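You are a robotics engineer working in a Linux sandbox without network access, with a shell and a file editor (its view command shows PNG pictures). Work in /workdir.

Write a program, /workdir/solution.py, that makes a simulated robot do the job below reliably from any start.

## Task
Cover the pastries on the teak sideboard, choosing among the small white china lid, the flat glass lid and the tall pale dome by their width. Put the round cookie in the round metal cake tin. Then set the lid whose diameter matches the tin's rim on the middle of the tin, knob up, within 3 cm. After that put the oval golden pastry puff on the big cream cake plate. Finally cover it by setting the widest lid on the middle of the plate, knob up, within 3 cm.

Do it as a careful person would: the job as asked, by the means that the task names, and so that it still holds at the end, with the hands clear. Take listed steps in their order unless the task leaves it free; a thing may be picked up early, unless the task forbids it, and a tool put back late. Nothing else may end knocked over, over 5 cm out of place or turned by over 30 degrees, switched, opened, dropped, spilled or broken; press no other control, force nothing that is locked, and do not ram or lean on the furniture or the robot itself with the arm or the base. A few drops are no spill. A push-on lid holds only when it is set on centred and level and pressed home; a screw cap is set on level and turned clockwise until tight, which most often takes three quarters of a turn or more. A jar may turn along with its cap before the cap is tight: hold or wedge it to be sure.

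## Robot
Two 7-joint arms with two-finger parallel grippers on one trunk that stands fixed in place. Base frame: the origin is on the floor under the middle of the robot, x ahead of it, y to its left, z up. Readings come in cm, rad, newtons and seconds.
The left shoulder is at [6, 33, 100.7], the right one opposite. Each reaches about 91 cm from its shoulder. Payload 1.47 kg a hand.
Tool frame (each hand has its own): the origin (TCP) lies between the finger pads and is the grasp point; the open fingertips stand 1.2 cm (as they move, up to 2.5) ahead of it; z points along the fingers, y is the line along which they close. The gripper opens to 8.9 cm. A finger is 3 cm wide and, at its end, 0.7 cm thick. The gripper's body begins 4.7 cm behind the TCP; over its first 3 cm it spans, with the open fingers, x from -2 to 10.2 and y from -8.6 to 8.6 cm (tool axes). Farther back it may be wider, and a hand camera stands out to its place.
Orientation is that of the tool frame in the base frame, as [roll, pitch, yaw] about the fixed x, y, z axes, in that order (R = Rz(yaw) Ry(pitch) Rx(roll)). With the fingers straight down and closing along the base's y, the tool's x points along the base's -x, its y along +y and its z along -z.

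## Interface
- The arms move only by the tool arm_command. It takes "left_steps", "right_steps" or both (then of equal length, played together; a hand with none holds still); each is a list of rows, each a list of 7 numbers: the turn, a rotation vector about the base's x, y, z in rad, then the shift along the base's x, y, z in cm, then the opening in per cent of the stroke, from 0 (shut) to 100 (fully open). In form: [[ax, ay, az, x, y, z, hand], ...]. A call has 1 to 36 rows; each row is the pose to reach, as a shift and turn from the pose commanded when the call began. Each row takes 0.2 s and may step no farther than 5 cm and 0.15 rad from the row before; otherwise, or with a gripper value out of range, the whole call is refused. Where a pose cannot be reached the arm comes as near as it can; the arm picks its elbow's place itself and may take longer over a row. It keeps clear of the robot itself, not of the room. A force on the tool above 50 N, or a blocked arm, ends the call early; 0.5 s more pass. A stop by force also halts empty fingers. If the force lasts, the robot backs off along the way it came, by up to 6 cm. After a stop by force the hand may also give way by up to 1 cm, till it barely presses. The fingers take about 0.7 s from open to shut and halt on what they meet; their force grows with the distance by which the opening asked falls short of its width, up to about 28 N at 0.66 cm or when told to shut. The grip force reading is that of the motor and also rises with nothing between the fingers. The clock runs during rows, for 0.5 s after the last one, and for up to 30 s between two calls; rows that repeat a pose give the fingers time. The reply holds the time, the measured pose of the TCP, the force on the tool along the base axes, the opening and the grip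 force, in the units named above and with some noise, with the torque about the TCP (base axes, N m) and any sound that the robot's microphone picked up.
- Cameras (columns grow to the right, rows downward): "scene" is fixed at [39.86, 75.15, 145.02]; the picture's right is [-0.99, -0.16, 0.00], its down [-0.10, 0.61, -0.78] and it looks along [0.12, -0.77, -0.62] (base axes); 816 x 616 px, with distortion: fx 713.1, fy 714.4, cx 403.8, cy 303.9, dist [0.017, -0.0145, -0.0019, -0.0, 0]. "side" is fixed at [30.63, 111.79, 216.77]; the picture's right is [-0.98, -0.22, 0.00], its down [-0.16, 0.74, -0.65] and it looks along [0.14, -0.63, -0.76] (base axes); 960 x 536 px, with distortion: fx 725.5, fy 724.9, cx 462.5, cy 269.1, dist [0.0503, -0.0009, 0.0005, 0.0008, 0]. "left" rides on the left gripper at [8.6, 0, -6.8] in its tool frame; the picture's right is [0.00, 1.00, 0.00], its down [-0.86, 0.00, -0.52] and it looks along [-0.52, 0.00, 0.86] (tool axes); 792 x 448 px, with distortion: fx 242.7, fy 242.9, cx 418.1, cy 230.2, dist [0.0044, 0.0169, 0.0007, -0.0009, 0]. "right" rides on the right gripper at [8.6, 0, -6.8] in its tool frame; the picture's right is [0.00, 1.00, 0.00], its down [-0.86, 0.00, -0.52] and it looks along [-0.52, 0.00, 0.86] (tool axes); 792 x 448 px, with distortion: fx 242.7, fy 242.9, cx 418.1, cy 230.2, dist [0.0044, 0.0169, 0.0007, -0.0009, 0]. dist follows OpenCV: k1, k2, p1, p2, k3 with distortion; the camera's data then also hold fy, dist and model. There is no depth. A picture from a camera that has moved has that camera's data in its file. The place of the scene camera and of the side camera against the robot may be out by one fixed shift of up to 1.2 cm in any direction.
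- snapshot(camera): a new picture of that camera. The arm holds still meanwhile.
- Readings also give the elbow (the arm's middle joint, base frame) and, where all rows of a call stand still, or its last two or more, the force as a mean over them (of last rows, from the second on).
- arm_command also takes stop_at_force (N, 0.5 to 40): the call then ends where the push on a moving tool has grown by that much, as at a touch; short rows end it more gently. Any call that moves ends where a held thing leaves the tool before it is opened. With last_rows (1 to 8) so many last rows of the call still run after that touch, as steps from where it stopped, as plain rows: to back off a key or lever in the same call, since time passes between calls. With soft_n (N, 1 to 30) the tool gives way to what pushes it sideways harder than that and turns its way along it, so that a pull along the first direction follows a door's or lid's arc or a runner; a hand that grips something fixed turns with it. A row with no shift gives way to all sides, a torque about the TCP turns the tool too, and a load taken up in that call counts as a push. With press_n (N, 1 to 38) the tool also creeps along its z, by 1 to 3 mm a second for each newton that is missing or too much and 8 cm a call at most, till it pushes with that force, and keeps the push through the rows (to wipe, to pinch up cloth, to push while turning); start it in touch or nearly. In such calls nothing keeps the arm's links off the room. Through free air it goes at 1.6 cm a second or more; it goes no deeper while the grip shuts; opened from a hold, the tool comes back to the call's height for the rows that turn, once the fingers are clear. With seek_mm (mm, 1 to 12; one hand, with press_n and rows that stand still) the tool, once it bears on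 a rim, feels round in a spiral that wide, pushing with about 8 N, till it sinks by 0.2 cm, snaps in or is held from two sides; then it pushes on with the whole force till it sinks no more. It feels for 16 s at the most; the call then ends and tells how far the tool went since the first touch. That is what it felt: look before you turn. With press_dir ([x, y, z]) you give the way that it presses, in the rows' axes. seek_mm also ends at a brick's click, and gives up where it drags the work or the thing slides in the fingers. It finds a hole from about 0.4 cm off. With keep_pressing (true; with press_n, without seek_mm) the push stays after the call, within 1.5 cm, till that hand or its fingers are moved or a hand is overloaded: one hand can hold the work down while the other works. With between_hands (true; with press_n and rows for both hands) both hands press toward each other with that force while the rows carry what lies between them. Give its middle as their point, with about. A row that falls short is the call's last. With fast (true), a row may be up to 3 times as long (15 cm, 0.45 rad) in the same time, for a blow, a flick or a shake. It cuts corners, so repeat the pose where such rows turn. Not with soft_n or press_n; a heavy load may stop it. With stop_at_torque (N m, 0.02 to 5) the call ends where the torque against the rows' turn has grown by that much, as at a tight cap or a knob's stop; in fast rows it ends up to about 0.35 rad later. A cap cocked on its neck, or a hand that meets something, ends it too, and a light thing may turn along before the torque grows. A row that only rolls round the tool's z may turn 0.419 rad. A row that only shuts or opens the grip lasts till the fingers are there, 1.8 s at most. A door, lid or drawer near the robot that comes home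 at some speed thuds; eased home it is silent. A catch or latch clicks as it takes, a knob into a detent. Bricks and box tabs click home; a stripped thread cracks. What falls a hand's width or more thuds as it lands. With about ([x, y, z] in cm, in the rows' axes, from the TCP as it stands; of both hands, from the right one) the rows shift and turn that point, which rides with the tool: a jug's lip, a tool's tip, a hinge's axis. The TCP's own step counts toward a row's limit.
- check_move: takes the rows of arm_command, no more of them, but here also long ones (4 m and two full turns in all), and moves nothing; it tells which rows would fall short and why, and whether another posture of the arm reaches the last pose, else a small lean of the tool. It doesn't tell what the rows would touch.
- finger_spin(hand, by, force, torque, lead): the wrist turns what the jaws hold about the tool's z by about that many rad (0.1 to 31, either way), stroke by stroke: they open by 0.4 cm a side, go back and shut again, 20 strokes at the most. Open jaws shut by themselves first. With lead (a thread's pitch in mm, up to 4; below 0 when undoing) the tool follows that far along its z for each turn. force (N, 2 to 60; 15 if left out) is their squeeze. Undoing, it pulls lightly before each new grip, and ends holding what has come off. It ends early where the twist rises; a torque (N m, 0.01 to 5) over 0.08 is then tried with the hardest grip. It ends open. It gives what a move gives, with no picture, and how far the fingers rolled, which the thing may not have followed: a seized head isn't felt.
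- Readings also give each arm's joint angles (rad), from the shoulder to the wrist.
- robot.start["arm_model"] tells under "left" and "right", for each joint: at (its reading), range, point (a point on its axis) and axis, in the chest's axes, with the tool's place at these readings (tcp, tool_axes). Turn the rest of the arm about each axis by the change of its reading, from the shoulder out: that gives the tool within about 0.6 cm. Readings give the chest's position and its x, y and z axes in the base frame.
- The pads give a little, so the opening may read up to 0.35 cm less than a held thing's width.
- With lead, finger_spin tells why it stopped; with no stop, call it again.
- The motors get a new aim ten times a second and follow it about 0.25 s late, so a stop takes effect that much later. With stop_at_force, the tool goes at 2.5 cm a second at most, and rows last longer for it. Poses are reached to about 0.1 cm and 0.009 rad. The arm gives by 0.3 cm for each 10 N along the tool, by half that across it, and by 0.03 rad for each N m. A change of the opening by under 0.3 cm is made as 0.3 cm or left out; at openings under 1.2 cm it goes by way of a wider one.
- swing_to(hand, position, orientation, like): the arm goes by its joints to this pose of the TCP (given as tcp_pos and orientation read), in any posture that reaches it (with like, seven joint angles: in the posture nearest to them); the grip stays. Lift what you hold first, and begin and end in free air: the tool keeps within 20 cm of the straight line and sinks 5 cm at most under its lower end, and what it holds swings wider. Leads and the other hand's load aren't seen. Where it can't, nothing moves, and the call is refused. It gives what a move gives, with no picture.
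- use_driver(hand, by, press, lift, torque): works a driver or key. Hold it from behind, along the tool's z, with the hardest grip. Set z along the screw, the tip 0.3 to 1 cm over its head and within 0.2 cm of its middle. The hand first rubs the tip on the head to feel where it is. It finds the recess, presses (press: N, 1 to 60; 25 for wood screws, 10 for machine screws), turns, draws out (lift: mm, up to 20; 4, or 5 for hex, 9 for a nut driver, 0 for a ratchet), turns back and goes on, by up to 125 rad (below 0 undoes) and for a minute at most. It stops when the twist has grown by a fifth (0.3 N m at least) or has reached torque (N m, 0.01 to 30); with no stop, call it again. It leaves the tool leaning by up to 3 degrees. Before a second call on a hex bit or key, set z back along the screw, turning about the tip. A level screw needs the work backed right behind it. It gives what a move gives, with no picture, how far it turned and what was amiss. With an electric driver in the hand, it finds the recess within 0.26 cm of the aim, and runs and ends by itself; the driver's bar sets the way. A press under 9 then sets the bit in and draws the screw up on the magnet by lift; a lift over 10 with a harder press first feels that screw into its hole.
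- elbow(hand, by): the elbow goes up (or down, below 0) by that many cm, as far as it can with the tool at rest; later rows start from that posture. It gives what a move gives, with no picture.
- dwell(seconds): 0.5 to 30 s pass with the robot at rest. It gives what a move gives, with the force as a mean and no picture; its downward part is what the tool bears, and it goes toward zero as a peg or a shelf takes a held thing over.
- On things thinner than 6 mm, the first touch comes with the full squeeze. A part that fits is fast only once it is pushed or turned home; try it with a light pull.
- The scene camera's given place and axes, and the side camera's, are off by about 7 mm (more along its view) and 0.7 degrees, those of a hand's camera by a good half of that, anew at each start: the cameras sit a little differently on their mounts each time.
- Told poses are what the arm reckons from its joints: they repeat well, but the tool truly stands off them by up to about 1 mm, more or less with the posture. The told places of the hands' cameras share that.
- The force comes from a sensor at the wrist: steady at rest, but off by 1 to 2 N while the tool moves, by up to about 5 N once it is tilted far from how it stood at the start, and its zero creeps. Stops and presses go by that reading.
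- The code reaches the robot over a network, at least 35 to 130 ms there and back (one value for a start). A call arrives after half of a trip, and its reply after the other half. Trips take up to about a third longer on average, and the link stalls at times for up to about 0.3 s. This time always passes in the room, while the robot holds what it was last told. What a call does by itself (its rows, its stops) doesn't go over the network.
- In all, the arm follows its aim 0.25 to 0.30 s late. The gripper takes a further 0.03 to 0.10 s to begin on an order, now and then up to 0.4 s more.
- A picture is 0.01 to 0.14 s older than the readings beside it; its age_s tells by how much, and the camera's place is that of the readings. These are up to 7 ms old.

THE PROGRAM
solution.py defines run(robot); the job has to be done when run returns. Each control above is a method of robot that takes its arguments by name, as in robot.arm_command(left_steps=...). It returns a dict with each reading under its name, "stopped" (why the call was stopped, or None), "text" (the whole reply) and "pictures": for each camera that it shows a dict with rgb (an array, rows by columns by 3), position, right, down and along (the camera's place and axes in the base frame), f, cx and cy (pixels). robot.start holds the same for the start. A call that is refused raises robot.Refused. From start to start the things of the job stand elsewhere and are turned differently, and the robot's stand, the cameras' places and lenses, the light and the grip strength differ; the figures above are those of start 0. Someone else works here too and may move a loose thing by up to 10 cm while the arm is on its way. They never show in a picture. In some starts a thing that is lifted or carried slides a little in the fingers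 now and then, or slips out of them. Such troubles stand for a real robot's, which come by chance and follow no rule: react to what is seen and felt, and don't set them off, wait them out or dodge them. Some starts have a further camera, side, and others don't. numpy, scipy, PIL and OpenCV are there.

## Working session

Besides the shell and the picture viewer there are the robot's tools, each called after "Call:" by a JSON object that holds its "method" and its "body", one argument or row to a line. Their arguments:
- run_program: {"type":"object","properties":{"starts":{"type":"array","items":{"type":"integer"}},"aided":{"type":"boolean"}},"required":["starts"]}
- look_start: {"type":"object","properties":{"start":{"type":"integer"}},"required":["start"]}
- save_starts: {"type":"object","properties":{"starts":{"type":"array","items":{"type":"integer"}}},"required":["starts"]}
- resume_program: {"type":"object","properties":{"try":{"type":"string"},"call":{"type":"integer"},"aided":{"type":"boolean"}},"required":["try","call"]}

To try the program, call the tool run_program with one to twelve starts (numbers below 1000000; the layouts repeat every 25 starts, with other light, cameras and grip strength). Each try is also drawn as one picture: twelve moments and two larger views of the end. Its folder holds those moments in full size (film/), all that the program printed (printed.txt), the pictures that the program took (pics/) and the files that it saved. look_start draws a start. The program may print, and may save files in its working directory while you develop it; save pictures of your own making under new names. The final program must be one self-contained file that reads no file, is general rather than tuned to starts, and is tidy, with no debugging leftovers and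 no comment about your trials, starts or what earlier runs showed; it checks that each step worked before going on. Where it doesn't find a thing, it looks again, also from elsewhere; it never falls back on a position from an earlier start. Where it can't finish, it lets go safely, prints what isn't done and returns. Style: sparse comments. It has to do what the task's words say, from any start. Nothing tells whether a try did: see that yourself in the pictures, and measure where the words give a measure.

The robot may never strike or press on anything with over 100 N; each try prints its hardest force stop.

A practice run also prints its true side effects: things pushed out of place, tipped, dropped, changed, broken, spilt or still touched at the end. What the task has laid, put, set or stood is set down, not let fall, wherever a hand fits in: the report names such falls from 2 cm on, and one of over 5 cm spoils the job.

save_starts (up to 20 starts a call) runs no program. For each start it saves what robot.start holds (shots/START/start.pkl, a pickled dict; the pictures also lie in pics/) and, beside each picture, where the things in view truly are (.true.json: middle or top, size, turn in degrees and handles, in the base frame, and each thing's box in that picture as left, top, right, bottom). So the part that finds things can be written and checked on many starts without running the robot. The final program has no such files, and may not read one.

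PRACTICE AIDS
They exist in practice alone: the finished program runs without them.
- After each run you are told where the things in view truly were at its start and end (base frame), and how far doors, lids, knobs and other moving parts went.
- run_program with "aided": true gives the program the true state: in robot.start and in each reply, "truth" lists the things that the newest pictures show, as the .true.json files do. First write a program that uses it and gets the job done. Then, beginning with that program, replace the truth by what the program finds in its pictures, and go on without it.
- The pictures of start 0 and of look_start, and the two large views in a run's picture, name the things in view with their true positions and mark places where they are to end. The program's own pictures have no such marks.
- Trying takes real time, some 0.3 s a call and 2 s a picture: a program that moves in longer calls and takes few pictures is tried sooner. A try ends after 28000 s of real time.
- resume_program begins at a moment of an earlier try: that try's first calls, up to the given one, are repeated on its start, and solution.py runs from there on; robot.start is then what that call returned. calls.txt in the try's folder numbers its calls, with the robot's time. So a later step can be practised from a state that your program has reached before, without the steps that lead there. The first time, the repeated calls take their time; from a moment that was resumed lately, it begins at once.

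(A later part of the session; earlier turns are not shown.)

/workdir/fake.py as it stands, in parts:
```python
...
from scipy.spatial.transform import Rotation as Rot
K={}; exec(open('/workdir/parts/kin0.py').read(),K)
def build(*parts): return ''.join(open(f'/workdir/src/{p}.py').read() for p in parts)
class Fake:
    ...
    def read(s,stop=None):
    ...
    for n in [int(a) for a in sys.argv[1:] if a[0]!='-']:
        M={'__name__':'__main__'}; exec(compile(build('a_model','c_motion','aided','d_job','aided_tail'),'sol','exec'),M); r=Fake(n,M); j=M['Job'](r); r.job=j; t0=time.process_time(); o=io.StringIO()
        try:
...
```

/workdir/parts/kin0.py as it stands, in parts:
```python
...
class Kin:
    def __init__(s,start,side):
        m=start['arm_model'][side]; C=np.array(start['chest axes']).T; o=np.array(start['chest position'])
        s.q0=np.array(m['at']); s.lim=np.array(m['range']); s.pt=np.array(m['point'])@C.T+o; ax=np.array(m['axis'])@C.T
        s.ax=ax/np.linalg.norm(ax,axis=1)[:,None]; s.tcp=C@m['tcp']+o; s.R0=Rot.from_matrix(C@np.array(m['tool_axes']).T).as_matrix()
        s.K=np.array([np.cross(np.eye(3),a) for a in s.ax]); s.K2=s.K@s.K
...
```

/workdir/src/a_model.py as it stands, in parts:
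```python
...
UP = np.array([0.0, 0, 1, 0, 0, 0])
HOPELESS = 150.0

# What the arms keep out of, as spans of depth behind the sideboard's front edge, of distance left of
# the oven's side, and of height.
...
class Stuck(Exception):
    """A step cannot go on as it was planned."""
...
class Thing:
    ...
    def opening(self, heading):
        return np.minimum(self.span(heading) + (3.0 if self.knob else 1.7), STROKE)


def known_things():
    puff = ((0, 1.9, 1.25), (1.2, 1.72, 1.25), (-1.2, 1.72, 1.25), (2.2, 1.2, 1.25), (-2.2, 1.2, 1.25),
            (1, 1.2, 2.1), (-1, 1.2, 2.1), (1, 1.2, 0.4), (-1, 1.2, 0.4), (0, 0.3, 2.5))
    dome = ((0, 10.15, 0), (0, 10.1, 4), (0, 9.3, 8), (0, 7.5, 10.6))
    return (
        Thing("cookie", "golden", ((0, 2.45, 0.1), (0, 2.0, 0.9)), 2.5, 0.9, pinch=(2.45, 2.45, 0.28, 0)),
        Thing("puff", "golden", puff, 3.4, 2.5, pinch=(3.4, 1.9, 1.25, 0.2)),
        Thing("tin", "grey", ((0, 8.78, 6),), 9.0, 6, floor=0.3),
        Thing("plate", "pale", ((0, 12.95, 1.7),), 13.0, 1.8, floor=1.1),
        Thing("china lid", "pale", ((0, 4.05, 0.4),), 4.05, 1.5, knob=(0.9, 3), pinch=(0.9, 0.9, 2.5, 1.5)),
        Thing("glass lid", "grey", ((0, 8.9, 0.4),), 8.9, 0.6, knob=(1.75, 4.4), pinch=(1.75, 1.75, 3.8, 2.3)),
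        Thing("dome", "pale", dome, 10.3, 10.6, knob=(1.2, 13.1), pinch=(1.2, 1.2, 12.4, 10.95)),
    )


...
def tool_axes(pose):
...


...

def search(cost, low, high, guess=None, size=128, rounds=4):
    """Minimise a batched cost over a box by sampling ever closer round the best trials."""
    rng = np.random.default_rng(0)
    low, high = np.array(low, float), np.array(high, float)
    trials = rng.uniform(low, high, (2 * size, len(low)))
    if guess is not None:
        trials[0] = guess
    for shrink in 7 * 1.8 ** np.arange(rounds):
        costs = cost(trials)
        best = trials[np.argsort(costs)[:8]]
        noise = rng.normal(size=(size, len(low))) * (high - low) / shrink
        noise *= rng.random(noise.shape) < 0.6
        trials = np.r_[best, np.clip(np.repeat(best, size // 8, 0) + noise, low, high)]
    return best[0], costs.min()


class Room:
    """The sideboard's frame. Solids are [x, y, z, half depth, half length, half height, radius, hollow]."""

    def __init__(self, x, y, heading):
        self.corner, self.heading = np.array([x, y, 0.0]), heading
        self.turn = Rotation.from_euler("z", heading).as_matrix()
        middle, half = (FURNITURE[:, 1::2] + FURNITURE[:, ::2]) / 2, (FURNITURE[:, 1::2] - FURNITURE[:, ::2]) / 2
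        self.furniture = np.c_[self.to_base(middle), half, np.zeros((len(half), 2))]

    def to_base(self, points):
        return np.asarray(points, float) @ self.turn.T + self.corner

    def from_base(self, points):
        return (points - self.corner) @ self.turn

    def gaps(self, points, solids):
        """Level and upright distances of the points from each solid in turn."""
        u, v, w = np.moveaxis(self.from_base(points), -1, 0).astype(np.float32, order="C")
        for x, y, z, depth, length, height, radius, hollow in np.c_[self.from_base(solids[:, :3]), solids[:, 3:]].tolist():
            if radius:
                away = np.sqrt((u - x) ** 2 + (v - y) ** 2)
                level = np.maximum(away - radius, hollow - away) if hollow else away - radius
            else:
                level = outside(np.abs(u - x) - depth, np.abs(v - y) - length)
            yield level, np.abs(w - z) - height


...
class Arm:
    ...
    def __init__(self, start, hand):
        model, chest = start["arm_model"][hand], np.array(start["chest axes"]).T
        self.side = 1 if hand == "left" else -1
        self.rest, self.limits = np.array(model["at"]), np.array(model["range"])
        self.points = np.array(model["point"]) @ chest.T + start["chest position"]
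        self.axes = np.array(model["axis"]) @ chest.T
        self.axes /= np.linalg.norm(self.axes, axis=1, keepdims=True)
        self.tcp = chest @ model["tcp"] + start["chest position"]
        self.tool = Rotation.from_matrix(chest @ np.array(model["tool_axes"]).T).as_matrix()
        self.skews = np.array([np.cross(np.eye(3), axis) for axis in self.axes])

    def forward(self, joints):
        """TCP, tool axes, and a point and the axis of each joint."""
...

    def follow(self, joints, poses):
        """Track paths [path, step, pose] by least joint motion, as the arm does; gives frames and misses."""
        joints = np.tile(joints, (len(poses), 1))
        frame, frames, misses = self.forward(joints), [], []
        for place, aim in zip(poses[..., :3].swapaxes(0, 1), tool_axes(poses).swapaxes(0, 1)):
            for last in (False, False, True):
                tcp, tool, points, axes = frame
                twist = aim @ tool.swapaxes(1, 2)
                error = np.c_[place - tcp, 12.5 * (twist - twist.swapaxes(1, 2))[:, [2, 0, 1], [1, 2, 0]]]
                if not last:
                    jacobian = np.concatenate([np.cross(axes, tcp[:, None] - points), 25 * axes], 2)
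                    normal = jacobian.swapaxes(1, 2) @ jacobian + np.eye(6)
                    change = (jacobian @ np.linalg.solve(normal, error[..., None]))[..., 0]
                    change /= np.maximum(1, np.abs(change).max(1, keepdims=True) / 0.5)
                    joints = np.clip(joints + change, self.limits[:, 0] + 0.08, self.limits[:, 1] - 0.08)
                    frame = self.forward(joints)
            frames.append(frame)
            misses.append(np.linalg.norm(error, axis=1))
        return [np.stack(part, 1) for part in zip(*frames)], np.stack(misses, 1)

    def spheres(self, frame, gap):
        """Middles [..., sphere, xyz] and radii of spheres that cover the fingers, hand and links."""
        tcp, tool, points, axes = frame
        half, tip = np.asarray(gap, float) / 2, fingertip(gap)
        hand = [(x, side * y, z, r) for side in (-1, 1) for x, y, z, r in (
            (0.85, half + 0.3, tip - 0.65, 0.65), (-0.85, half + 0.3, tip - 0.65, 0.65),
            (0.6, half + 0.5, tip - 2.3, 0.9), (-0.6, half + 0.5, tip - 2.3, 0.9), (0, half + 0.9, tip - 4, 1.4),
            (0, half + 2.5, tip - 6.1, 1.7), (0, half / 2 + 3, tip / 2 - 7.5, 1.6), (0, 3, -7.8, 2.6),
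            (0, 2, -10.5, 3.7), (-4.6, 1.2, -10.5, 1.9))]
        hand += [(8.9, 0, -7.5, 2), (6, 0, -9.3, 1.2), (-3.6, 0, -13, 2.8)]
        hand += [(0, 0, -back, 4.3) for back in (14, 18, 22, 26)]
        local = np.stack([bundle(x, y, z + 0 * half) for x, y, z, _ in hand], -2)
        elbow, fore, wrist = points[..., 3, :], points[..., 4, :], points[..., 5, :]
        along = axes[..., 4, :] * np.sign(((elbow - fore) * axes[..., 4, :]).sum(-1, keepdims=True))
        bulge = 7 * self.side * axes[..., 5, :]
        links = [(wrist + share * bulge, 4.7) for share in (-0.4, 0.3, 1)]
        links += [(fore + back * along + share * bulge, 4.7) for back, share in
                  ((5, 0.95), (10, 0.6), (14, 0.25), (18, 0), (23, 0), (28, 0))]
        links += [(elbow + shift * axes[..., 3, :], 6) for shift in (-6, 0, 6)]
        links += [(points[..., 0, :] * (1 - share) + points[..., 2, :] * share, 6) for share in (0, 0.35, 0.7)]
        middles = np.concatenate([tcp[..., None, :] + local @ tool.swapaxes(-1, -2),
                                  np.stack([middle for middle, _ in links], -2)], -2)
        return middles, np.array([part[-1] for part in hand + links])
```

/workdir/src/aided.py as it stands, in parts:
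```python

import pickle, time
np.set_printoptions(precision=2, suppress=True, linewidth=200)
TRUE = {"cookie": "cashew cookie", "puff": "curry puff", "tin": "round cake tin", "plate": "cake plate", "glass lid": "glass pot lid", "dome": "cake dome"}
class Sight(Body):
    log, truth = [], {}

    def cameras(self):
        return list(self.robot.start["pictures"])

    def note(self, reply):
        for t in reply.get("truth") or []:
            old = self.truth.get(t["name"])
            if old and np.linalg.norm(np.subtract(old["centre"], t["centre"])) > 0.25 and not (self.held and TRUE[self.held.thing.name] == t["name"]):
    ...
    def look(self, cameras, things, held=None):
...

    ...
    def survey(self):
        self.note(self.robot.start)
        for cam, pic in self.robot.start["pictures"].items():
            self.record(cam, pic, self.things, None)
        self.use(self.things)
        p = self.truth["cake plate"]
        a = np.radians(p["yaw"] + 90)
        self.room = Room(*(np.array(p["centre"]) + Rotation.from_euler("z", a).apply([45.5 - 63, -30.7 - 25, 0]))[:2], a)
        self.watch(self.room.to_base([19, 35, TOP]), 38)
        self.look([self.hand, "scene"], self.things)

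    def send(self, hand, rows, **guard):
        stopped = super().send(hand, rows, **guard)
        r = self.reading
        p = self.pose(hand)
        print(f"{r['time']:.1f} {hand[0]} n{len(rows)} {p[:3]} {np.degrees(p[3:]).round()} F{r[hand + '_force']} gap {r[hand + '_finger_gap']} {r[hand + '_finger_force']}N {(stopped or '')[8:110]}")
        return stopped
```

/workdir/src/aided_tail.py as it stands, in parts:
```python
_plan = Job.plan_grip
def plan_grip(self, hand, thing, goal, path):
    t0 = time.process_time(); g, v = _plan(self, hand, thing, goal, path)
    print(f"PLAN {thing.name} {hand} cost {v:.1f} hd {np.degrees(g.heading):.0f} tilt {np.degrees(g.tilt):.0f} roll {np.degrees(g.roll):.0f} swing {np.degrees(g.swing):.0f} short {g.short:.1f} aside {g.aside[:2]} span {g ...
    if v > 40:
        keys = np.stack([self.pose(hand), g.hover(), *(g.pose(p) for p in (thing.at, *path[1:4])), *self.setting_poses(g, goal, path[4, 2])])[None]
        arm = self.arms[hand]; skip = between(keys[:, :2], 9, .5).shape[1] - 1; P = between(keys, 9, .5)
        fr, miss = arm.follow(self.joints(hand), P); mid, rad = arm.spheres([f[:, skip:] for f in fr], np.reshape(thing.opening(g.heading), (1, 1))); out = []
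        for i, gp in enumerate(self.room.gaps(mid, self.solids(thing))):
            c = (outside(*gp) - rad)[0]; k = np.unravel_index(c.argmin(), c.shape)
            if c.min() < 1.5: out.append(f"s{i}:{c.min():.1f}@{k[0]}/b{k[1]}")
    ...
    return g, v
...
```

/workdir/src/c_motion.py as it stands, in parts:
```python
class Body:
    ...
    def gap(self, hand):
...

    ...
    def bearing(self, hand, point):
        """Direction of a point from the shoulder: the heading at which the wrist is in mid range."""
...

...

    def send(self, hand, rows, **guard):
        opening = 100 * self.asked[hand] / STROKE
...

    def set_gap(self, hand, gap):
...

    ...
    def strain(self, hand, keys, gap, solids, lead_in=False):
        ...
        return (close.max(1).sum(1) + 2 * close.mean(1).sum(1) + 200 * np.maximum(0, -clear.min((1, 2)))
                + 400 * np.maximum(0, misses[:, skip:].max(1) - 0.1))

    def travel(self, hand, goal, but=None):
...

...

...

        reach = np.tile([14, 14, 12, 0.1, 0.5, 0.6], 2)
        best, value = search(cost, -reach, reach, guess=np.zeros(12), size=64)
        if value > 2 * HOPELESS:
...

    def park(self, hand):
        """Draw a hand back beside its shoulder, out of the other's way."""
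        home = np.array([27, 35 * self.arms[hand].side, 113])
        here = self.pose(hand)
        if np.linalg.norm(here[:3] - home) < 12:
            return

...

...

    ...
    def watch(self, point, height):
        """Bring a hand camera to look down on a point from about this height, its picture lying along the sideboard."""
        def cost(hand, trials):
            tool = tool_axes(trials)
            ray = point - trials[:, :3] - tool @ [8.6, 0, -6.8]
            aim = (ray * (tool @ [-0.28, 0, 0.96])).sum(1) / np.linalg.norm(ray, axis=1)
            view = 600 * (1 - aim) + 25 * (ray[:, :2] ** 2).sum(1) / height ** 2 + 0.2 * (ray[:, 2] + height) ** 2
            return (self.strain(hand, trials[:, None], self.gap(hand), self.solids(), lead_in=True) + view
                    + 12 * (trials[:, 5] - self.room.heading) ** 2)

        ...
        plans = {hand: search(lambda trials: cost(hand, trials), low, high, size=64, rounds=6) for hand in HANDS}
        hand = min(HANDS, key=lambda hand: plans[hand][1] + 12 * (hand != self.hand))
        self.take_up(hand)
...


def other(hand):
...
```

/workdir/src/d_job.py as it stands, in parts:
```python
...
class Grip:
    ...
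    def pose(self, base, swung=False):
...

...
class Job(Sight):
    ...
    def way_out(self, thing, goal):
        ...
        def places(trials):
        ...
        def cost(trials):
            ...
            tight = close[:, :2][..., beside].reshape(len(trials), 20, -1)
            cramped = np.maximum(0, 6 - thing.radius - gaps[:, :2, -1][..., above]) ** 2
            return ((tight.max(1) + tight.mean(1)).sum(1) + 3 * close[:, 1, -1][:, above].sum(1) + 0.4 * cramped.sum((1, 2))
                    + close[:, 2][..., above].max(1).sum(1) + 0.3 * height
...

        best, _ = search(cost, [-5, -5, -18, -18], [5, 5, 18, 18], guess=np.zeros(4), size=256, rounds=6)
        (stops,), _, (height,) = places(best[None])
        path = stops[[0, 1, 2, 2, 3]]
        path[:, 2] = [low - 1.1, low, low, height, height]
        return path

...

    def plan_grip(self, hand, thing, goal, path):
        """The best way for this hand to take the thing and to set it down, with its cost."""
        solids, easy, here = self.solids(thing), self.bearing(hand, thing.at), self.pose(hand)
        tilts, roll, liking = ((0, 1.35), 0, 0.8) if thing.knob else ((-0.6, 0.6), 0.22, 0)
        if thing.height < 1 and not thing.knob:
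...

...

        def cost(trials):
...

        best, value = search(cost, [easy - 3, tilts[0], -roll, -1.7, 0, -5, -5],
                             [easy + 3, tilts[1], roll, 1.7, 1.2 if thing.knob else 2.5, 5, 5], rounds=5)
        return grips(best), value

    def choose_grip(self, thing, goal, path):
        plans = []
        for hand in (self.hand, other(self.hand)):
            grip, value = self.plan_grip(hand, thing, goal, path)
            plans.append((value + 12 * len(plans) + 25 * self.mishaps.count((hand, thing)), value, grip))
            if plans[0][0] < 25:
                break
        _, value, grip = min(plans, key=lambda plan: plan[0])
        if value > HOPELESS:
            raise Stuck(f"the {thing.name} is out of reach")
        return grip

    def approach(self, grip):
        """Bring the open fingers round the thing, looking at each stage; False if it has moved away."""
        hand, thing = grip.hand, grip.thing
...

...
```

```bash
cd /workdir; python3 - <<'E'
s=open('src/a_model.py').read()
s=s.replace('''np.array(model["range"])
''','''np.array(model["range"]) + [0.08, -0.08]
        self.limits[3, 1] = 2.6     # the elbow stays a little bent
''').replace("self.limits[:, 0] + 0.08, self.limits[:, 1] - 0.08","*self.limits.T").replace("(3.0 if self.knob else 1.7)","(2.4 if self.knob else 1.6)")
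open('src/a_model.py','w').write(s)
s=open('src/d_job.py').read()
s=s.replace('''            cramped = np.maximum(0, 6 - thing.radius - gaps[:, :2, -1][..., above]) ** 2
''','''            cramped = (np.maximum(0, [[6], [14]] - (gaps[:, :2, -1][..., above] + thing.radius)) * [[0.6], [0.25]]) ** 2
''').replace("0.4 * cramped","cramped")
s=s.replace('''        (stops,), _, (height,) = places(best[None])
''','''        (stops,), (gaps,), (height,) = places(best[None])
        overhung = gaps[:2][..., above & ~beside].min(initial=9) < 1.5
''').replace("[low - 1.1, low, low, height, height]","[low - 1.1, low, low if overhung else height, height, height]")
open('src/d_job.py','w').write(s)
s=open('src/c_motion.py').read()
s=s.replace("+ 400 * np.maximum(0, misses[:, skip:].max(1) - 0.1))","+ 400 * np.maximum(0, misses[:, skip:].max(1) - 0.1) + 3 * misses.max(1))")
open('src/c_motion.py','w').write(s)
E
(python3 fake.py -q $(seq 0 12) > /tmp/a.txt & python3 fake.py -q $(seq 13 24) > /tmp/b.txt; wait); cat /tmp/a.txt /tmp/b.txt | paste - - | sed -E 's/ +/ /g; s/(glass lid|cookie|puff|dome) (l|r)[a-z]*/\1 \2/g' | cut -c1-220;  python3 fake.py 19
```

```text
== 0 t=91 cpu=3.4 {'furn': (1.3, 0, 33), 'arm': (13.2, 0)}	 cookie l 10.3 | glass lid l 12.1 | puff l 24.5 | dome l 4.3
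== 1 t=96 cpu=3.5 {'furn': (0.3, 2, 0), 'arm': (10.5, 16)}	 cookie l 22.0 | glass lid l 14.2 | puff l 15.6 | dome l 2.3
== 2 t=90 cpu=3.7 {'arm': (13.5, 0), 'furn': (1.3, 1, 55)}	 cookie l 16.2 | glass lid l 11.7 | puff l 31.6 | puff r 421.4 | dome l 2.1
== 3 t=90 cpu=3.4 {'furn': (0.7, 0, 36), 'arm': (12.3, 0)}	 cookie l 9.7 | glass lid l 15.8 | puff l 24.0 | dome l 0.9
== 4 t=91 cpu=3.6 {'furn': (-0.4, 2, 0), 'arm': (13.3, 1)}	 cookie l 16.0 | glass lid l 12.3 | puff l 21.4 | dome l 3.0
== 5 t=90 cpu=3.8 {'furn': (1.0, 0, 35), 'arm': (19.1, 0)}	 cookie l 10.8 | glass lid l 8.9 | puff l 25.2 | puff r 518.1 | dome l 1.5
== 6 t=93 cpu=4.1 {'furn': (0.6, 0, 36), 'arm': (13.8, 0)}	 cookie l 18.8 | glass lid l 12.8 | puff l 16.0 | dome l 2.2
== 7 t=96 cpu=2.9 {'furn': (0.5, 0, 35), 'arm': (14.0, 13)}	 cookie l 10.6 | glass lid l 12.7 | puff l 23.3 | dome l 5.8
== 8 t=95 cpu=2.8 {'furn': (1.4, 0, 33), 'arm': (12.5, 53)}	 cookie l 10.1 | glass lid l 12.2 | puff l 23.9 | dome l 29.5 | dome r 64.2
== 9 t=90 cpu=2.8 {'furn': (0.1, 3, 0), 'arm': (6.3, 13)}	 cookie l 12.2 | glass lid l 12.6 | puff l 23.7 | dome l 2.1
== 10 t=57 cpu=10.4 {'arm': (-4.0, 17), 'furn': (0.4, 0, 40)}	 cookie l 61.5 | cookie r 112.2 | glass lid l 4300.8 | glass lid r 35.0 | puff r 395.7 | puff l 38.8 | Trying again: no clear way for the left hand | puff r 6
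== 11 t=94 cpu=4.6 {'furn': (0.8, 0, 40), 'arm': (16.2, 1)}	 cookie l 39.2 | cookie r 74.4 | glass lid l 30.0 | glass lid r 635.2 | puff l 27.7 | puff r 1292.6 | dome l 3.0
== 12 t=95 cpu=3.8 {'furn': (0.5, 0, 41), 'arm': (13.3, 14)}	 cookie l 36.0 | cookie r 184.9 | glass lid l 15.1 | puff l 11.6 | dome l 5.0
== 13 t=93 cpu=3.4 {'furn': (0.6, 0, 38), 'arm': (11.0, 80)}	 cookie l 17.2 | glass lid l 13.1 | puff l 18.0 | dome l 2.1
== 14 t=91 cpu=3.4 {'furn': (0.3, 2, 0), 'arm': (11.7, 1)}	 cookie l 10.2 | glass lid l 12.1 | puff l 21.5 | dome l 1.2
== 15 t=89 cpu=3.2 {'arm': (13.7, 51), 'furn': (0.6, 0, 33)}	 cookie l 35.6 | cookie r 62.1 | glass lid l 11.8 | puff l 19.6 | dome l 6.3
== 16 t=93 cpu=3.7 {'furn': (1.3, 0, 33), 'arm': (12.0, 0)}	 cookie l 32.6 | cookie r 61.0 | glass lid l 11.8 | puff l 16.0 | dome l 19.1
== 17 t=94 cpu=3.6 {'furn': (1.2, 0, 35), 'arm': (11.1, 53)}	 cookie l 10.3 | glass lid l 12.7 | puff l 19.5 | dome l 5.7
== 18 t=91 cpu=3.5 {'furn': (1.4, 0, 33), 'arm': (14.7, 49)}	 cookie l 10.9 | glass lid l 13.3 | puff l 23.8 | dome l 3.4
== 19 t=42 cpu=2.3 {'arm': (25.5, 0), 'furn': (-13.4, 7, 37)}	 cookie l 47.9 | cookie r 45.7 | glass lid l 85.0 | glass lid r 1592.3 | Trying again: the arm fell short | STUCK the arm fell short
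== 20 t=91 cpu=3.3 {'furn': (0.4, 0, 35), 'arm': (6.0, 53)}	 cookie l 24.9 | glass lid l 14.2 | puff l 22.6 | dome l 2.2
== 21 t=100 cpu=4.7 {'furn': (0.2, 0, 43), 'arm': (9.0, 67)}	 cookie l 32.0 | cookie r 66.6 | glass lid l 17.7 | puff l 34.8 | puff r 205.7 | dome l 0.7
== 22 t=91 cpu=4.0 {'furn': (0.8, 0, 34), 'arm': (13.3, 56)}	 cookie l 9.6 | glass lid l 13.1 | puff l 39.5 | puff r 271.8 | dome l 4.1
== 23 t=91 cpu=3.9 {'furn': (-0.7, 3, 0), 'arm': (16.4, 21)}	 cookie l 10.2 | glass lid l 16.4 | puff l 38.8 | puff r 425.5 | dome l 0.4
== 24 t=89 cpu=2.9 {'furn': (1.2, 0, 33), 'arm': (12.8, 51)}	 cookie l 23.0 | glass lid l 13.1 | puff l 12.7 | dome l 2.4
== 19 t=42 cpu=2.5 {'arm': (25.5, 0), 'furn': (-13.4, 7, 37)}
cookie left cost 47.9 hd -66 tilt 17 roll 0 swing -1 short 0.8 span 4.9 skew -66
   binds s9:0.3@8/b15 miss 0.12 @ 6 of 11
cookie right cost 45.7 hd 117 tilt -11 roll 0 swing 60 short 0.6 span 4.9 skew -63
   binds s2:0.6@4/b30 s9:0.2@2/b20 miss 0.09 @ 0 of 12
glass lid left cost 85.0 hd -33 tilt 50 roll 0 swing -25 short 1.2 span 3.5 skew -33
   binds s0:0.9@1/b0 s10:0.9@1/b19 miss 0.53 @ 1 of 12
glass lid right cost 1592.3 hd 11 tilt 55 roll 0 swing 15 short 0.0 span 3.5 skew 11
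   binds s10:-0.9@1/b19 s11:0.8@4/b11 miss 4.29 @ 5 of 11
Trying again: the arm fell short
STUCK the arm fell short
```

```bash
cd /workdir; python3 - <<'E'
s=open('src/a_model.py').read()
a=s.index('    def follow'); b=s.index('    def spheres')
s=s[:a]+'''    def follow(self, joints, poses):
        """Track paths [path, step, pose] by least joint motion, as the arm does; gives frames and misses."""
        joints = np.tile(joints, (len(poses), 1))
        frame, frames, misses = self.forward(joints), [], []
        for place, aim in zip(poses[..., :3].swapaxes(0, 1), tool_axes(poses).swapaxes(0, 1)):
            for tries in range(5):
                twist = aim @ frame[1].swapaxes(1, 2)
                error = np.c_[place - frame[0], 12.5 * (twist - twist.swapaxes(1, 2))[:, [2, 0, 1], [1, 2, 0]]]
                miss = np.linalg.norm(error, axis=1)
                busy = (miss > 0.05) & (miss < (np.inf if tries < 2 else 3))
                if tries == 4 or not busy.any():
                    break
                tcp, _, points, axes = (part[busy] for part in frame)
                jacobian = np.concatenate([np.cross(axes, tcp[:, None] - points), 25 * axes], 2)
                normal = jacobian.swapaxes(1, 2) @ jacobian + 0.5 * np.eye(6)
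                change = (jacobian @ np.linalg.solve(normal, error[busy, :, None]))[..., 0]
                change /= np.maximum(1, np.abs(change).max(1, keepdims=True) / 0.4)
                joints[busy] = np.clip(joints[busy] + change, *self.limits.T)
                for part, new in zip(frame, self.forward(joints[busy])):
                    part[busy] = new
            frames.append([part.copy() for part in frame])
            misses.append(miss)
        return [np.stack(part, 1) for part in zip(*frames)], np.stack(misses, 1)

'''+s[b:]
a=s.index('def search'); b=s.index('class Room')
s=s[:a]+'''def search(cost, low, high, usual=np.nan, size=128, rounds=4):
    """Minimise a batched cost over a box, sampling first near the usual values and then round the best trials."""
    rng = np.random.default_rng(0)
    low, high = np.array(low, float), np.array(high, float)
    trials = rng.uniform(low, high, (2 * size, len(low)))
    trials += np.nan_to_num(usual - trials) * np.linspace(1, 0, 2 * size)[:, None] ** 0.5
    for shrink in 7 * 1.7 ** np.arange(rounds):
        costs = cost(trials)
        best = trials[np.argsort(costs)[:size // 8]]
        noise = rng.normal(size=(size, len(low))) * (high - low) / shrink * (rng.random((size, len(low))) < 0.6)
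        parents = (len(best) * rng.random(size) ** 2).astype(int)
        trials = np.r_[best[:4], np.clip(best[parents] + noise, low, high)]
    return best[0], costs.min()


'''+s[b:]
s=s.replace("pinch=(1.75, 1.75, 3.8, 2.3)","pinch=(1.75, 1.75, 3.85, 2.55)")
s=s.replace('''HOPELESS = 150.0
''','''HOPELESS = 150.0
HOMES = {"left": np.array([27.0, 35, 113]), "right": np.array([27.0, -35, 113])}
''')
open('src/a_model.py','w').write(s)
s=open('src/c_motion.py').read()
s=s.replace("guess=np.zeros(12)","usual=0")
s=s.replace('''        home = np.array([27, 35 * self.arms[hand].side, 113])
        here = self.pose(hand)
''','''        home, here = HOMES[hand], self.pose(hand)
''')
s=s.replace('''    def send(self''','''    def parked(self, hand):
        """Solids that stand for an arm when it is parked."""
        x, y, _ = HOMES[hand]
        return np.array([[x, y, 126, 0, 0, 16, 8, 0], [5, 1.1 * y, 118, 0, 0, 24, 14, 0]])

    def send(self''')
s=s.replace("self.gap(hand), self.solids(), lead_in=True) + view","self.gap(hand), solids, lead_in=True) + view").replace('''        def cost(hand, trials):
            tool = tool_axes(trials)
''','''        def cost(hand, trials):
            tool, solids = tool_axes(trials), np.r_[self.solids(), self.parked(other(hand))]
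''')
open('src/c_motion.py','w').write(s)
s=open('src/d_job.py').read()
s=s.replace("guess=np.zeros(4)","usual=0")
s=s.replace("def plan_grip(self, hand, thing, goal, path):","def plan_grip(self, hand, thing, goal, path, size):")
s=s.replace("solids, easy, here = self.solids(thing), self.bearing(hand, thing.at), self.pose(hand)","solids = np.r_[self.solids(thing), self.parked(other(hand))]\n        easy, here = self.bearing(hand, thing.at), self.pose(hand)")
s=s.replace('''1.2 if thing.knob else 2.5, 5, 5], rounds=5)''','''1.2 if thing.knob else 2.5, 5, 5],
                             [easy if thing.knob else np.nan, np.nan, np.nan, self.bearing(hand, goal) - easy, 0, 0, 0], size, rounds=6)''')
a=s.index('    def choose_grip'); b=s.index('    def approach')
s=s[:a]+'''    def choose_grip(self, thing, goal, path):
        """Plan for the hand at work; search harder, and for the other hand, while no good plan is found."""
        plans = []
        for hand, size, good in ((self.hand, 96, 25), (other(self.hand), 96, 40), (self.hand, 400, 60), (other(self.hand), 400, 0)):
            grip, value = self.plan_grip(hand, thing, goal, path, size)
            plans.append((value + 12 * (hand != self.hand) + 20 * self.mishaps.count((hand, thing)), value, grip))
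            rank, value, grip = min(plans, key=lambda plan: plan[0])
            if rank < good:
                break
        if value > HOPELESS:
            raise Stuck(f"the {thing.name} is out of reach")
        return grip

'''+s[b:]
open('src/d_job.py','w').write(s)
s=open('src/aided_tail.py').read()
s=s.replace("goal, path):","goal, path, size):").replace("_plan(self, hand, thing, goal, path)","_plan(self, hand, thing, goal, path, size)")
open('src/aided_tail.py','w').write(s)
s=open('parts/kin0.py').read()
s=s.replace("s.lim=np.array(m['range']);","s.lim=np.array(m['range']); s.lim[3,1]=2.7;")
open('parts/kin0.py','w').write(s)
E
python3 fake.py 19 10 35 60 | cut -c1-150
```

```text
== 19 t=96 cpu=5.3 {'arm': (16.4, 88), 'furn': (-0.8, 2, 84)}
cookie left cost 30.5 hd -69 tilt 16 roll 0 swing 4 short 0.0 span 4.9 skew -69
cookie right cost 38.5 hd 120 tilt -11 roll 0 swing 21 short 0.0 span 4.9 skew -60
glass lid left cost 15.6 hd -15 tilt 49 roll 0 swing -4 short 0.0 span 3.5 skew -15
puff left cost 24.5 hd -89 tilt 34 roll 3 swing 40 short 0.1 span 3.8 skew 1
dome left cost 1184.6 hd -12 tilt 68 roll 0 swing 46 short 0.0 span 2.4 skew -12
   binds s0:0.8@6/b10 s5:-8.8@8/b25 s6:-3.8@7/b17 s7:-10.2@13/b28 s11:-1.6@7/b19 miss 81.38 @ 9 of 14
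dome right cost 22.7 hd 1 tilt 65 roll 0 swing 47 short 0.3 span 2.4 skew 1
== 10 t=50 cpu=39.0 {'arm': (2.4, 4), 'furn': (0.1, 0, 34)}
cookie left cost 1571.7 hd -113 tilt 29 roll 0 swing 38 short 0.0 span 4.9 skew 67
   binds s9:0.5@8/b15 miss 0.13 @ 4 of 11
cookie right cost 79.1 hd 16 tilt -29 roll 0 swing 44 short 0.5 span 4.9 skew 16
   binds s9:0.0@2/b20 miss 0.1 @ 2 of 11
cookie left cost 1563.0 hd -113 tilt 29 roll 0 swing 28 short 0.3 span 4.9 skew 67
   binds s9:0.3@8/b15 miss 0.11 @ 4 of 11
cookie right cost 61.6 hd -181 tilt 26 roll 0 swing 83 short 0.2 span 4.9 skew -1
   binds s9:0.4@9/b15 miss 0.04 @ 0 of 12
glass lid right cost 23.2 hd -21 tilt 38 roll 0 swing -58 short 0.1 span 3.5 skew -21
puff right cost 644.1 hd 12 tilt -34 roll 13 swing 97 short 0.0 span 6.8 skew 84
   binds s1:-0.1@2/b30 s2:-2.3@2/b32 s3:-0.1@3/b32 s4:-2.3@2/b30 s12:1.2@8/b14 s13:0.6@1/b20 miss 0.04 @ 0 of 16
puff left cost 1166.0 hd -101 tilt 34 roll 11 swing 62 short 0.2 span 4.7 skew -29
   binds s1:0.7@2/b20 s2:1.1@0/b20 s3:1.1@1/b20 miss 0.03 @ 0 of 16
puff right cost 293.4 hd -148 tilt 34 roll -13 swing 83 short 0.5 span 6.7 skew -76
   binds s1:0.5@2/b20 s2:-1.0@2/b31 s12:1.1@8/b4 miss 0.04 @ 7 of 16
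puff left cost 1077.3 hd -57 tilt 34 roll -13 swing 44 short 0.2 span 4.1 skew 15
   binds s1:1.2@2/b15 miss 0.03 @ 12 of 16
Trying again: the puff is out of reach
STUCK the puff could not be brought to the plate
== 35 t=55 cpu=37.4 {'furn': (1.1, 0, 40), 'arm': (7.8, 4)}
cookie left cost 1568.0 hd -113 tilt 29 roll 0 swing 38 short 0.0 span 4.9 skew 67
   binds s9:0.5@8/b15 miss 0.12 @ 4 of 11
cookie right cost 77.3 hd 16 tilt -29 roll 0 swing 5 short 0.0 span 4.9 skew 16
   binds s9:0.0@2/b20 miss 0.07 @ 2 of 11
cookie left cost 1561.9 hd -113 tilt 29 roll 0 swing 34 short 0.0 span 4.9 skew 67
   binds s9:0.5@8/b15 miss 0.1 @ 4 of 11
cookie right cost 75.0 hd 16 tilt -29 roll 0 swing -24 short 0.1 span 4.9 skew 16
glass lid right cost 12.1 hd -59 tilt 44 roll 0 swing -9 short 0.2 span 3.5 skew -59
puff right cost 673.4 hd 17 tilt -34 roll 13 swing 97 short 0.1 span 6.8 skew 89
   binds s1:-0.1@2/b31 s2:-2.3@2/b32 s3:-1.2@3/b32 s4:-2.3@2/b31 s12:1.0@8/b14 s13:0.6@1/b20 miss 0.04 @ 7 of 16
puff left cost 1151.6 hd -100 tilt 34 roll 13 swing 1 short 0.0 span 4.7 skew -28
   binds s1:0.5@2/b20 s2:0.7@0/b20 s3:-0.2@0/b20 miss 0.05 @ 13 of 16
puff right cost 293.1 hd -154 tilt 34 roll -13 swing 83 short 0.3 span 6.8 skew -82
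   binds s1:0.4@2/b20 s2:-1.0@2/b31 s4:1.2@2/b30 s12:1.0@8/b4 s13:1.2@1/b5 miss 0.04 @ 7 of 16
puff left cost 1061.5 hd -57 tilt 34 roll -13 swing 15 short 0.0 span 4.1 skew 15
   binds s1:1.2@2/b15 miss 0.05 @ 12 of 16
Trying again: the puff is out of reach
STUCK the puff could not be brought to the plate
== 60 t=57 cpu=4.8 {'furn': (1.5, 0, 38), 'arm': (5.9, 4)}
cookie left cost 1561.9 hd -113 tilt 29 roll 0 swing 36 short 0.0 span 4.9 skew 67
   binds s9:0.5@8/b15 miss 0.11 @ 4 of 11
cookie right cost 81.6 hd 15 tilt -28 roll 0 swing 14 short 0.0 span 4.9 skew 15
   binds s9:-0.0@2/b20 miss 0.1 @ 2 of 11
cookie left cost 1560.8 hd -113 tilt 29 roll 0 swing 30 short 0.1 span 4.9 skew 67
   binds s9:0.5@8/b15 miss 0.1 @ 4 of 11
cookie right cost 57.3 hd -183 tilt 25 roll 0 swing 69 short 0.0 span 4.9 skew -3
   binds s9:0.6@9/b15 miss 0.06 @ 2 of 12
glass lid right cost 22.8 hd -34 tilt 47 roll 0 swing -80 short 0.1 span 3.5 skew -34
Trying again: the arm fell short
STUCK the arm fell short
```

```bash
cd /workdir; python3 - <<'E'
s=open('src/d_job.py').read()
s=s.replace("((-0.6, 0.6), 0.22, 0)","((-0.65, 1.0), 0.25, 0)")
open('src/d_job.py','w').write(s)
s=open('src/aided.py').read()
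s=s.replace("        self.watch(self.room","        middle = (self.things[2].at + self.things[3].at) / 2\n        self.hand = min(HANDS, key=lambda hand: np.linalg.norm(middle - self.arms[hand].points[0]))\n        self.watch(self.room")
open('src/aided.py','w').write(s)
s=open('src/c_motion.py').read()
s=s.replace("plans[hand][1] + 12 * (hand != self.hand)","plans[hand][1] + 25 * (hand != self.hand)")
open('src/c_motion.py','w').write(s)
E
python3 fake.py  10 35 | cut -c1-150;  python3 fake.py -v 60 | cut -c1-110 | sed 's/F\[0, 0, 0\]//'
```

```text
== 10 t=92 cpu=7.8 {'arm': (24.3, 0), 'furn': (0.2, 0, 35)}
cookie right cost 72.8 hd 15 tilt -29 roll 0 swing 52 short 0.2 span 4.9 skew 15
   binds s9:0.0@2/b20 miss 0.09 @ 2 of 11
cookie left cost 1560.0 hd -113 tilt 29 roll 0 swing 25 short 0.1 span 4.9 skew 67
   binds s9:0.4@8/b15 miss 0.11 @ 4 of 11
cookie right cost 59.6 hd -180 tilt 26 roll 0 swing 61 short 0.0 span 4.9 skew 0
   binds s9:0.6@9/b15 miss 0.09 @ 2 of 12
glass lid right cost 26.1 hd -25 tilt 39 roll 0 swing -64 short 0.0 span 3.5 skew -25
glass lid left cost 4317.0 hd -59 tilt 55 roll 0 swing -1 short 0.1 span 3.5 skew -59
   binds s10:0.8@3/b11 s11:-0.8@8/b26 miss 65.97 @ 11 of 12
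puff right cost 59.5 hd -170 tilt 43 roll 3 swing 93 short 0.7 span 6.8 skew 82
   binds s2:0.6@10/b41 s13:1.0@1/b5 miss 0.05 @ 8 of 16
puff left cost 147.9 hd -132 tilt 57 roll 7 swing 74 short 0.4 span 6.2 skew -60
   binds miss 0.05 @ 11 of 15
puff right cost 49.0 hd -161 tilt 42 roll -3 swing 89 short 0.0 span 6.8 skew -89
   binds s2:0.8@9/b41 s12:1.4@7/b4 miss 0.06 @ 2 of 15
dome right cost 2.0 hd -96 tilt 54 roll 0 swing 44 short 0.2 span 2.4 skew 84
== 35 t=93 cpu=5.8 {'arm': (15.1, 0), 'furn': (-4.6, 4, 39)}
cookie right cost 98.7 hd -20 tilt -28 roll 0 swing 25 short 0.0 span 4.9 skew -20
   binds s2:0.0@3/b31 s8:1.2@2/b11 s9:0.2@2/b20 miss 0.03 @ 0 of 11
cookie left cost 1564.3 hd -113 tilt 29 roll 0 swing 30 short 0.1 span 4.9 skew 67
   binds s9:0.5@8/b15 miss 0.13 @ 4 of 11
cookie right cost 58.7 hd -183 tilt 25 roll 0 swing 72 short 0.0 span 4.9 skew -3
   binds s9:0.6@9/b15 miss 0.09 @ 2 of 12
glass lid right cost 18.2 hd -49 tilt 48 roll 0 swing -78 short 0.1 span 3.5 skew -49
puff right cost 36.5 hd -168 tilt 46 roll 6 swing 79 short 0.4 span 6.8 skew 84
puff left cost 180.8 hd -128 tilt 57 roll 6 swing 34 short 0.1 span 6.0 skew -56
   binds miss 0.05 @ 0 of 15
dome right cost 0.7 hd -96 tilt 47 roll 0 swing 24 short 0.0 span 2.4 skew 84
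== 60 t=92 cpu=5.2 {'arm': (17.1, 0), 'furn': (-4.2, 4, 39)}
3.2 l n13 [ 26.59  35.13 113.  ] [  -0.    2. -160.]  gap 8.88 0N 
7.6 r n19 [ 47.69 -33.72 111.75] [  0.  18. -50.]  gap 8.88 0N 
cookie right cost 98.4 hd -20 tilt -28 roll 0 swing 19 short 0.1 span 4.9 skew -20
   binds s2:0.0@3/b31 s8:1.2@2/b11 s9:0.2@2/b20 miss 0.05 @ 6 of 11
cookie left cost 1557.0 hd -113 tilt 29 roll 0 swing 25 short 0.1 span 4.9 skew 67
   binds s9:0.5@8/b15 miss 0.12 @ 4 of 11
cookie right cost 59.2 hd -186 tilt 25 roll 0 swing 75 short 0.0 span 4.9 skew -6
   binds s8:1.5@2/b0 s9:0.7@9/b15 miss 0.07 @ 2 of 12
12.4 r n20 [ 32.31 -42.16  95.14] [   0.   25. -186.]  gap 6.5 0N 
13.7 r n3 [ 29.27 -43.66  88.51] [  -0.   25. -186.]  gap 6.5 0N 
15.4 r n5 [ 28.43 -43.58  86.49] [  -0.   25. -186.]  gap 6.5 0N 
17.2 r n8 [ 28.43 -43.58  85.37] [  -0.   25. -186.]  gap 6.5 0N 
18.0 r n1 [ 28.43 -43.58  85.68] [  -0.   25. -186.]  gap 6.5 0N 
19.1 r n2 [ 28.43 -43.58  85.68] [  -0.   25. -186.]  gap 4.9 20N 
21.1 r n7 [ 28.43 -43.58  93.09] [   0.   25. -186.]  gap 4.9 20N 
24.3 r n11 [ 45.24 -38.36  93.09] [   0.   25. -111.]  gap 4.9 20N 
25.9 r n3 [ 45.24 -38.36  87.79] [   0.   25. -111.]  gap 4.9 20N 
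27.9 r n10 [ 45.24 -38.36  85.83] [   0.   25. -111.]  gap 4.9 20N 
28.9 r n2 [ 45.24 -38.36  85.83] [   0.   25. -111.]  gap 5.9 0N 
30.1 r n3 [ 45.99 -36.4   95.37] [   0.   25. -111.]  gap 5.9 0N 
   MOVED cashew cookie [ 45.3  -38.2   90.87] -> [ 45.3  -38.2   83.61] yaw 121.0 tilt 0
glass lid right cost 16.3 hd -49 tilt 47 roll 0 swing -62 short 0.0 span 3.5 skew -49
32.8 r n10 [ 54.14 -48.86  96.37] [ -0.  47. -49.]  gap 5.9 0N 
34.1 r n3 [ 58.71 -49.98  90.66] [ -0.  47. -49.]  gap 5.9 0N 
36.0 r n6 [ 59.67 -51.1   88.3 ] [ -0.  47. -49.]  gap 5.9 0N 
37.1 r n2 [ 59.67 -51.1   88.3 ] [ -0.  47. -49.]  gap 3.5 20N 
41.9 r n21 [ 66.87 -33.1   96.7 ] [  0.  47. -49.]  gap 3.5 20N 
44.7 r n9 [ 45.54 -37.58  96.7 ] [  -0.   47. -111.]  gap 3.5 20N 
45.9 r n1 [ 45.54 -37.58  96.1 ] [   0.   47. -111.]  gap 3.5 20N 
47.9 r n10 [ 45.54 -37.58  94.14] [   0.   47. -111.]  gap 3.5 20N 
48.9 r n2 [ 45.54 -37.58  94.14] [   0.   47. -111.]  gap 5.5 0N 
50.1 r n3 [ 46.88 -34.16 102.53] [   0.   47. -111.]  gap 5.5 0N 
   MOVED glass pot lid [ 45.3 -38.2  93.6] -> [ 45.3  -38.2   91.04] yaw -135.0 tilt 0
puff right cost 38.8 hd -168 tilt 47 roll 7 swing 94 short 0.7 span 6.8 skew 84
puff left cost 195.3 hd -128 tilt 57 roll 6 swing 45 short 0.1 span 6.0 skew -56
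   binds miss 0.05 @ 0 of 15
52.8 r n10 [ 25.9  -48.11  93.95] [   7.   47. -168.]  gap 8.37 0N 
53.9 r n2 [ 24.03 -49.56  88.25] [   7.   47. -168.]  gap 8.37 0N 
55.8 r n6 [ 22.65 -50.09  85.9 ] [   7.   47. -168.]  gap 8.37 0N 
56.9 r n2 [ 22.65 -50.09  85.9 ] [   7.   47. -168.]  gap 3.8 20N 
59.7 r n11 [ 23.   -39.69  93.74] [   7.   47. -168.]  gap 3.8 20N 
64.5 r n19 [ 64.89 -23.18  93.74] [  7.  47. -74.]  gap 3.8 20N 
65.9 r n2 [ 64.89 -23.18  88.8 ] [  7.  47. -74.]  gap 3.8 20N 
67.9 r n10 [ 64.89 -23.18  86.84] [  7.  47. -74.]  gap 3.8 20N 
68.9 r n2 [ 64.89 -23.18  86.84] [  7.  47. -74.]  gap 4.8 0N 
70.1 r n3 [ 63.32 -19.85  95.22] [  7.  47. -74.]  gap 4.8 0N 
   MOVED curry puff [ 65.12 -23.41  92.09] -> [ 65.12 -23.41  85.19] yaw 108.0 tilt 0
dome right cost 1.3 hd -110 tilt 54 roll 0 swing 23 short 0.0 span 2.4 skew 70
73.6 r n14 [ 43.65 -56.44 104.12] [   0.   54. -110.]  gap 4.8 0N 
74.7 r n2 [ 42.38 -59.15  98.79] [   0.   54. -110.]  gap 4.8 0N 
76.6 r n6 [ 41.83 -60.68  96.62] [   0.   54. -110.]  gap 4.8 0N 
77.7 r n2 [ 41.83 -60.68  96.62] [   0.   54. -110.]  gap 2.4 20N 
80.9 r n13 [ 40.55 -58.11 108.26] [   0.   54. -110.]  gap 2.4 20N 
85.5 r n18 [ 65.77 -22.64 108.26] [  0.  54. -87.]  gap 2.4 20N 
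87.3 r n4 [ 65.77 -22.64  99.52] [  0.  54. -87.]  gap 2.4 20N 
89.3 r n10 [ 65.77 -22.64  97.56] [  0.  54. -87.]  gap 2.4 20N 
90.3 r n2 [ 65.77 -22.64  97.56] [  0.  54. -87.]  gap 4.4 0N 
91.5 r n3 [ 65.58 -18.59 105.48] [  0.  54. -87.]  gap 4.4 0N 
   MOVED cake dome [ 65.8  -23.3  101.19] -> [ 65.8  -23.3   90.49] yaw -135.0 tilt 0
```

```bash
cd /workdir; python3 - <<'E'
s=open('src/aided.py').read()
s=s.replace('''        stopped = super().send(hand, rows, **guard)
''','''        before = self.reading
        stopped = super().send(hand, rows, **guard)
        self.sends.append(dict(hand=hand, rows=np.array(rows), q0=before[hand + "_joint angles"], reading={k: v for k, v in self.reading.items() if k not in ("pictures", "truth")}))
        pickle.dump(self.sends, open("sends.pkl", "wb"))
''').replace("log, truth = [], {}","log, truth, sends = [], {}, []")
s=s.replace("import pickle, time\n",'''import pickle, time, builtins
def print(*a):
    builtins.print(*a, file=open("trace.txt", "a"))
    if FAKE or str(a[0])[:4] in ("Tryi", "Not ", "STUC"): builtins.print(*a)
FAKE = "FAKE" in globals()
''').replace("(stopped or '')[8:110]","(stopped or '')[8:130]")
open('src/aided.py','w').write(s)
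s=open('fake.py').read()
s=s.replace("M={'__name__':'__main__'}","M={'__name__':'__main__','FAKE':1}")
open('fake.py','w').write(s)
E
cat > src/exp1.py <<'E'


def close_on(self, grip):
    if not grip.thing.knob and int(self.robot.start["left_tcp_pos"][0] * 100) % 2:
        gap = grip.span + 0.35
        while self.reading[grip.hand + "_finger_force"] < 6 and gap > 2:
            self.set_gap(grip.hand, gap)
            gap -= 0.31
    else:
        self.set_gap(grip.hand, 0)
Job.close_on = close_on


def run(robot):
    job = Job(robot)
    try:
        job.do()
    except Stuck as e:
        print("STUCK", e)
    job.look(job.cameras(), job.things)
    job.watch(job.room.to_base([19, 40, TOP]), 38)
    job.look(job.cameras(), job.things)
E
cat src/{a_model,c_motion,aided,d_job,aided_tail,exp1}.py > solution.py; python3 -c "import solution"; python3 fake.py -q 0
```

```text
== 0 t=90 cpu=4.0 {'furn': (1.4, 0, 33), 'arm': (14.1, 0)}
    cookie left 10.2 | glass lid left 10.6 | puff left 14.6 | dome left 1.3
```

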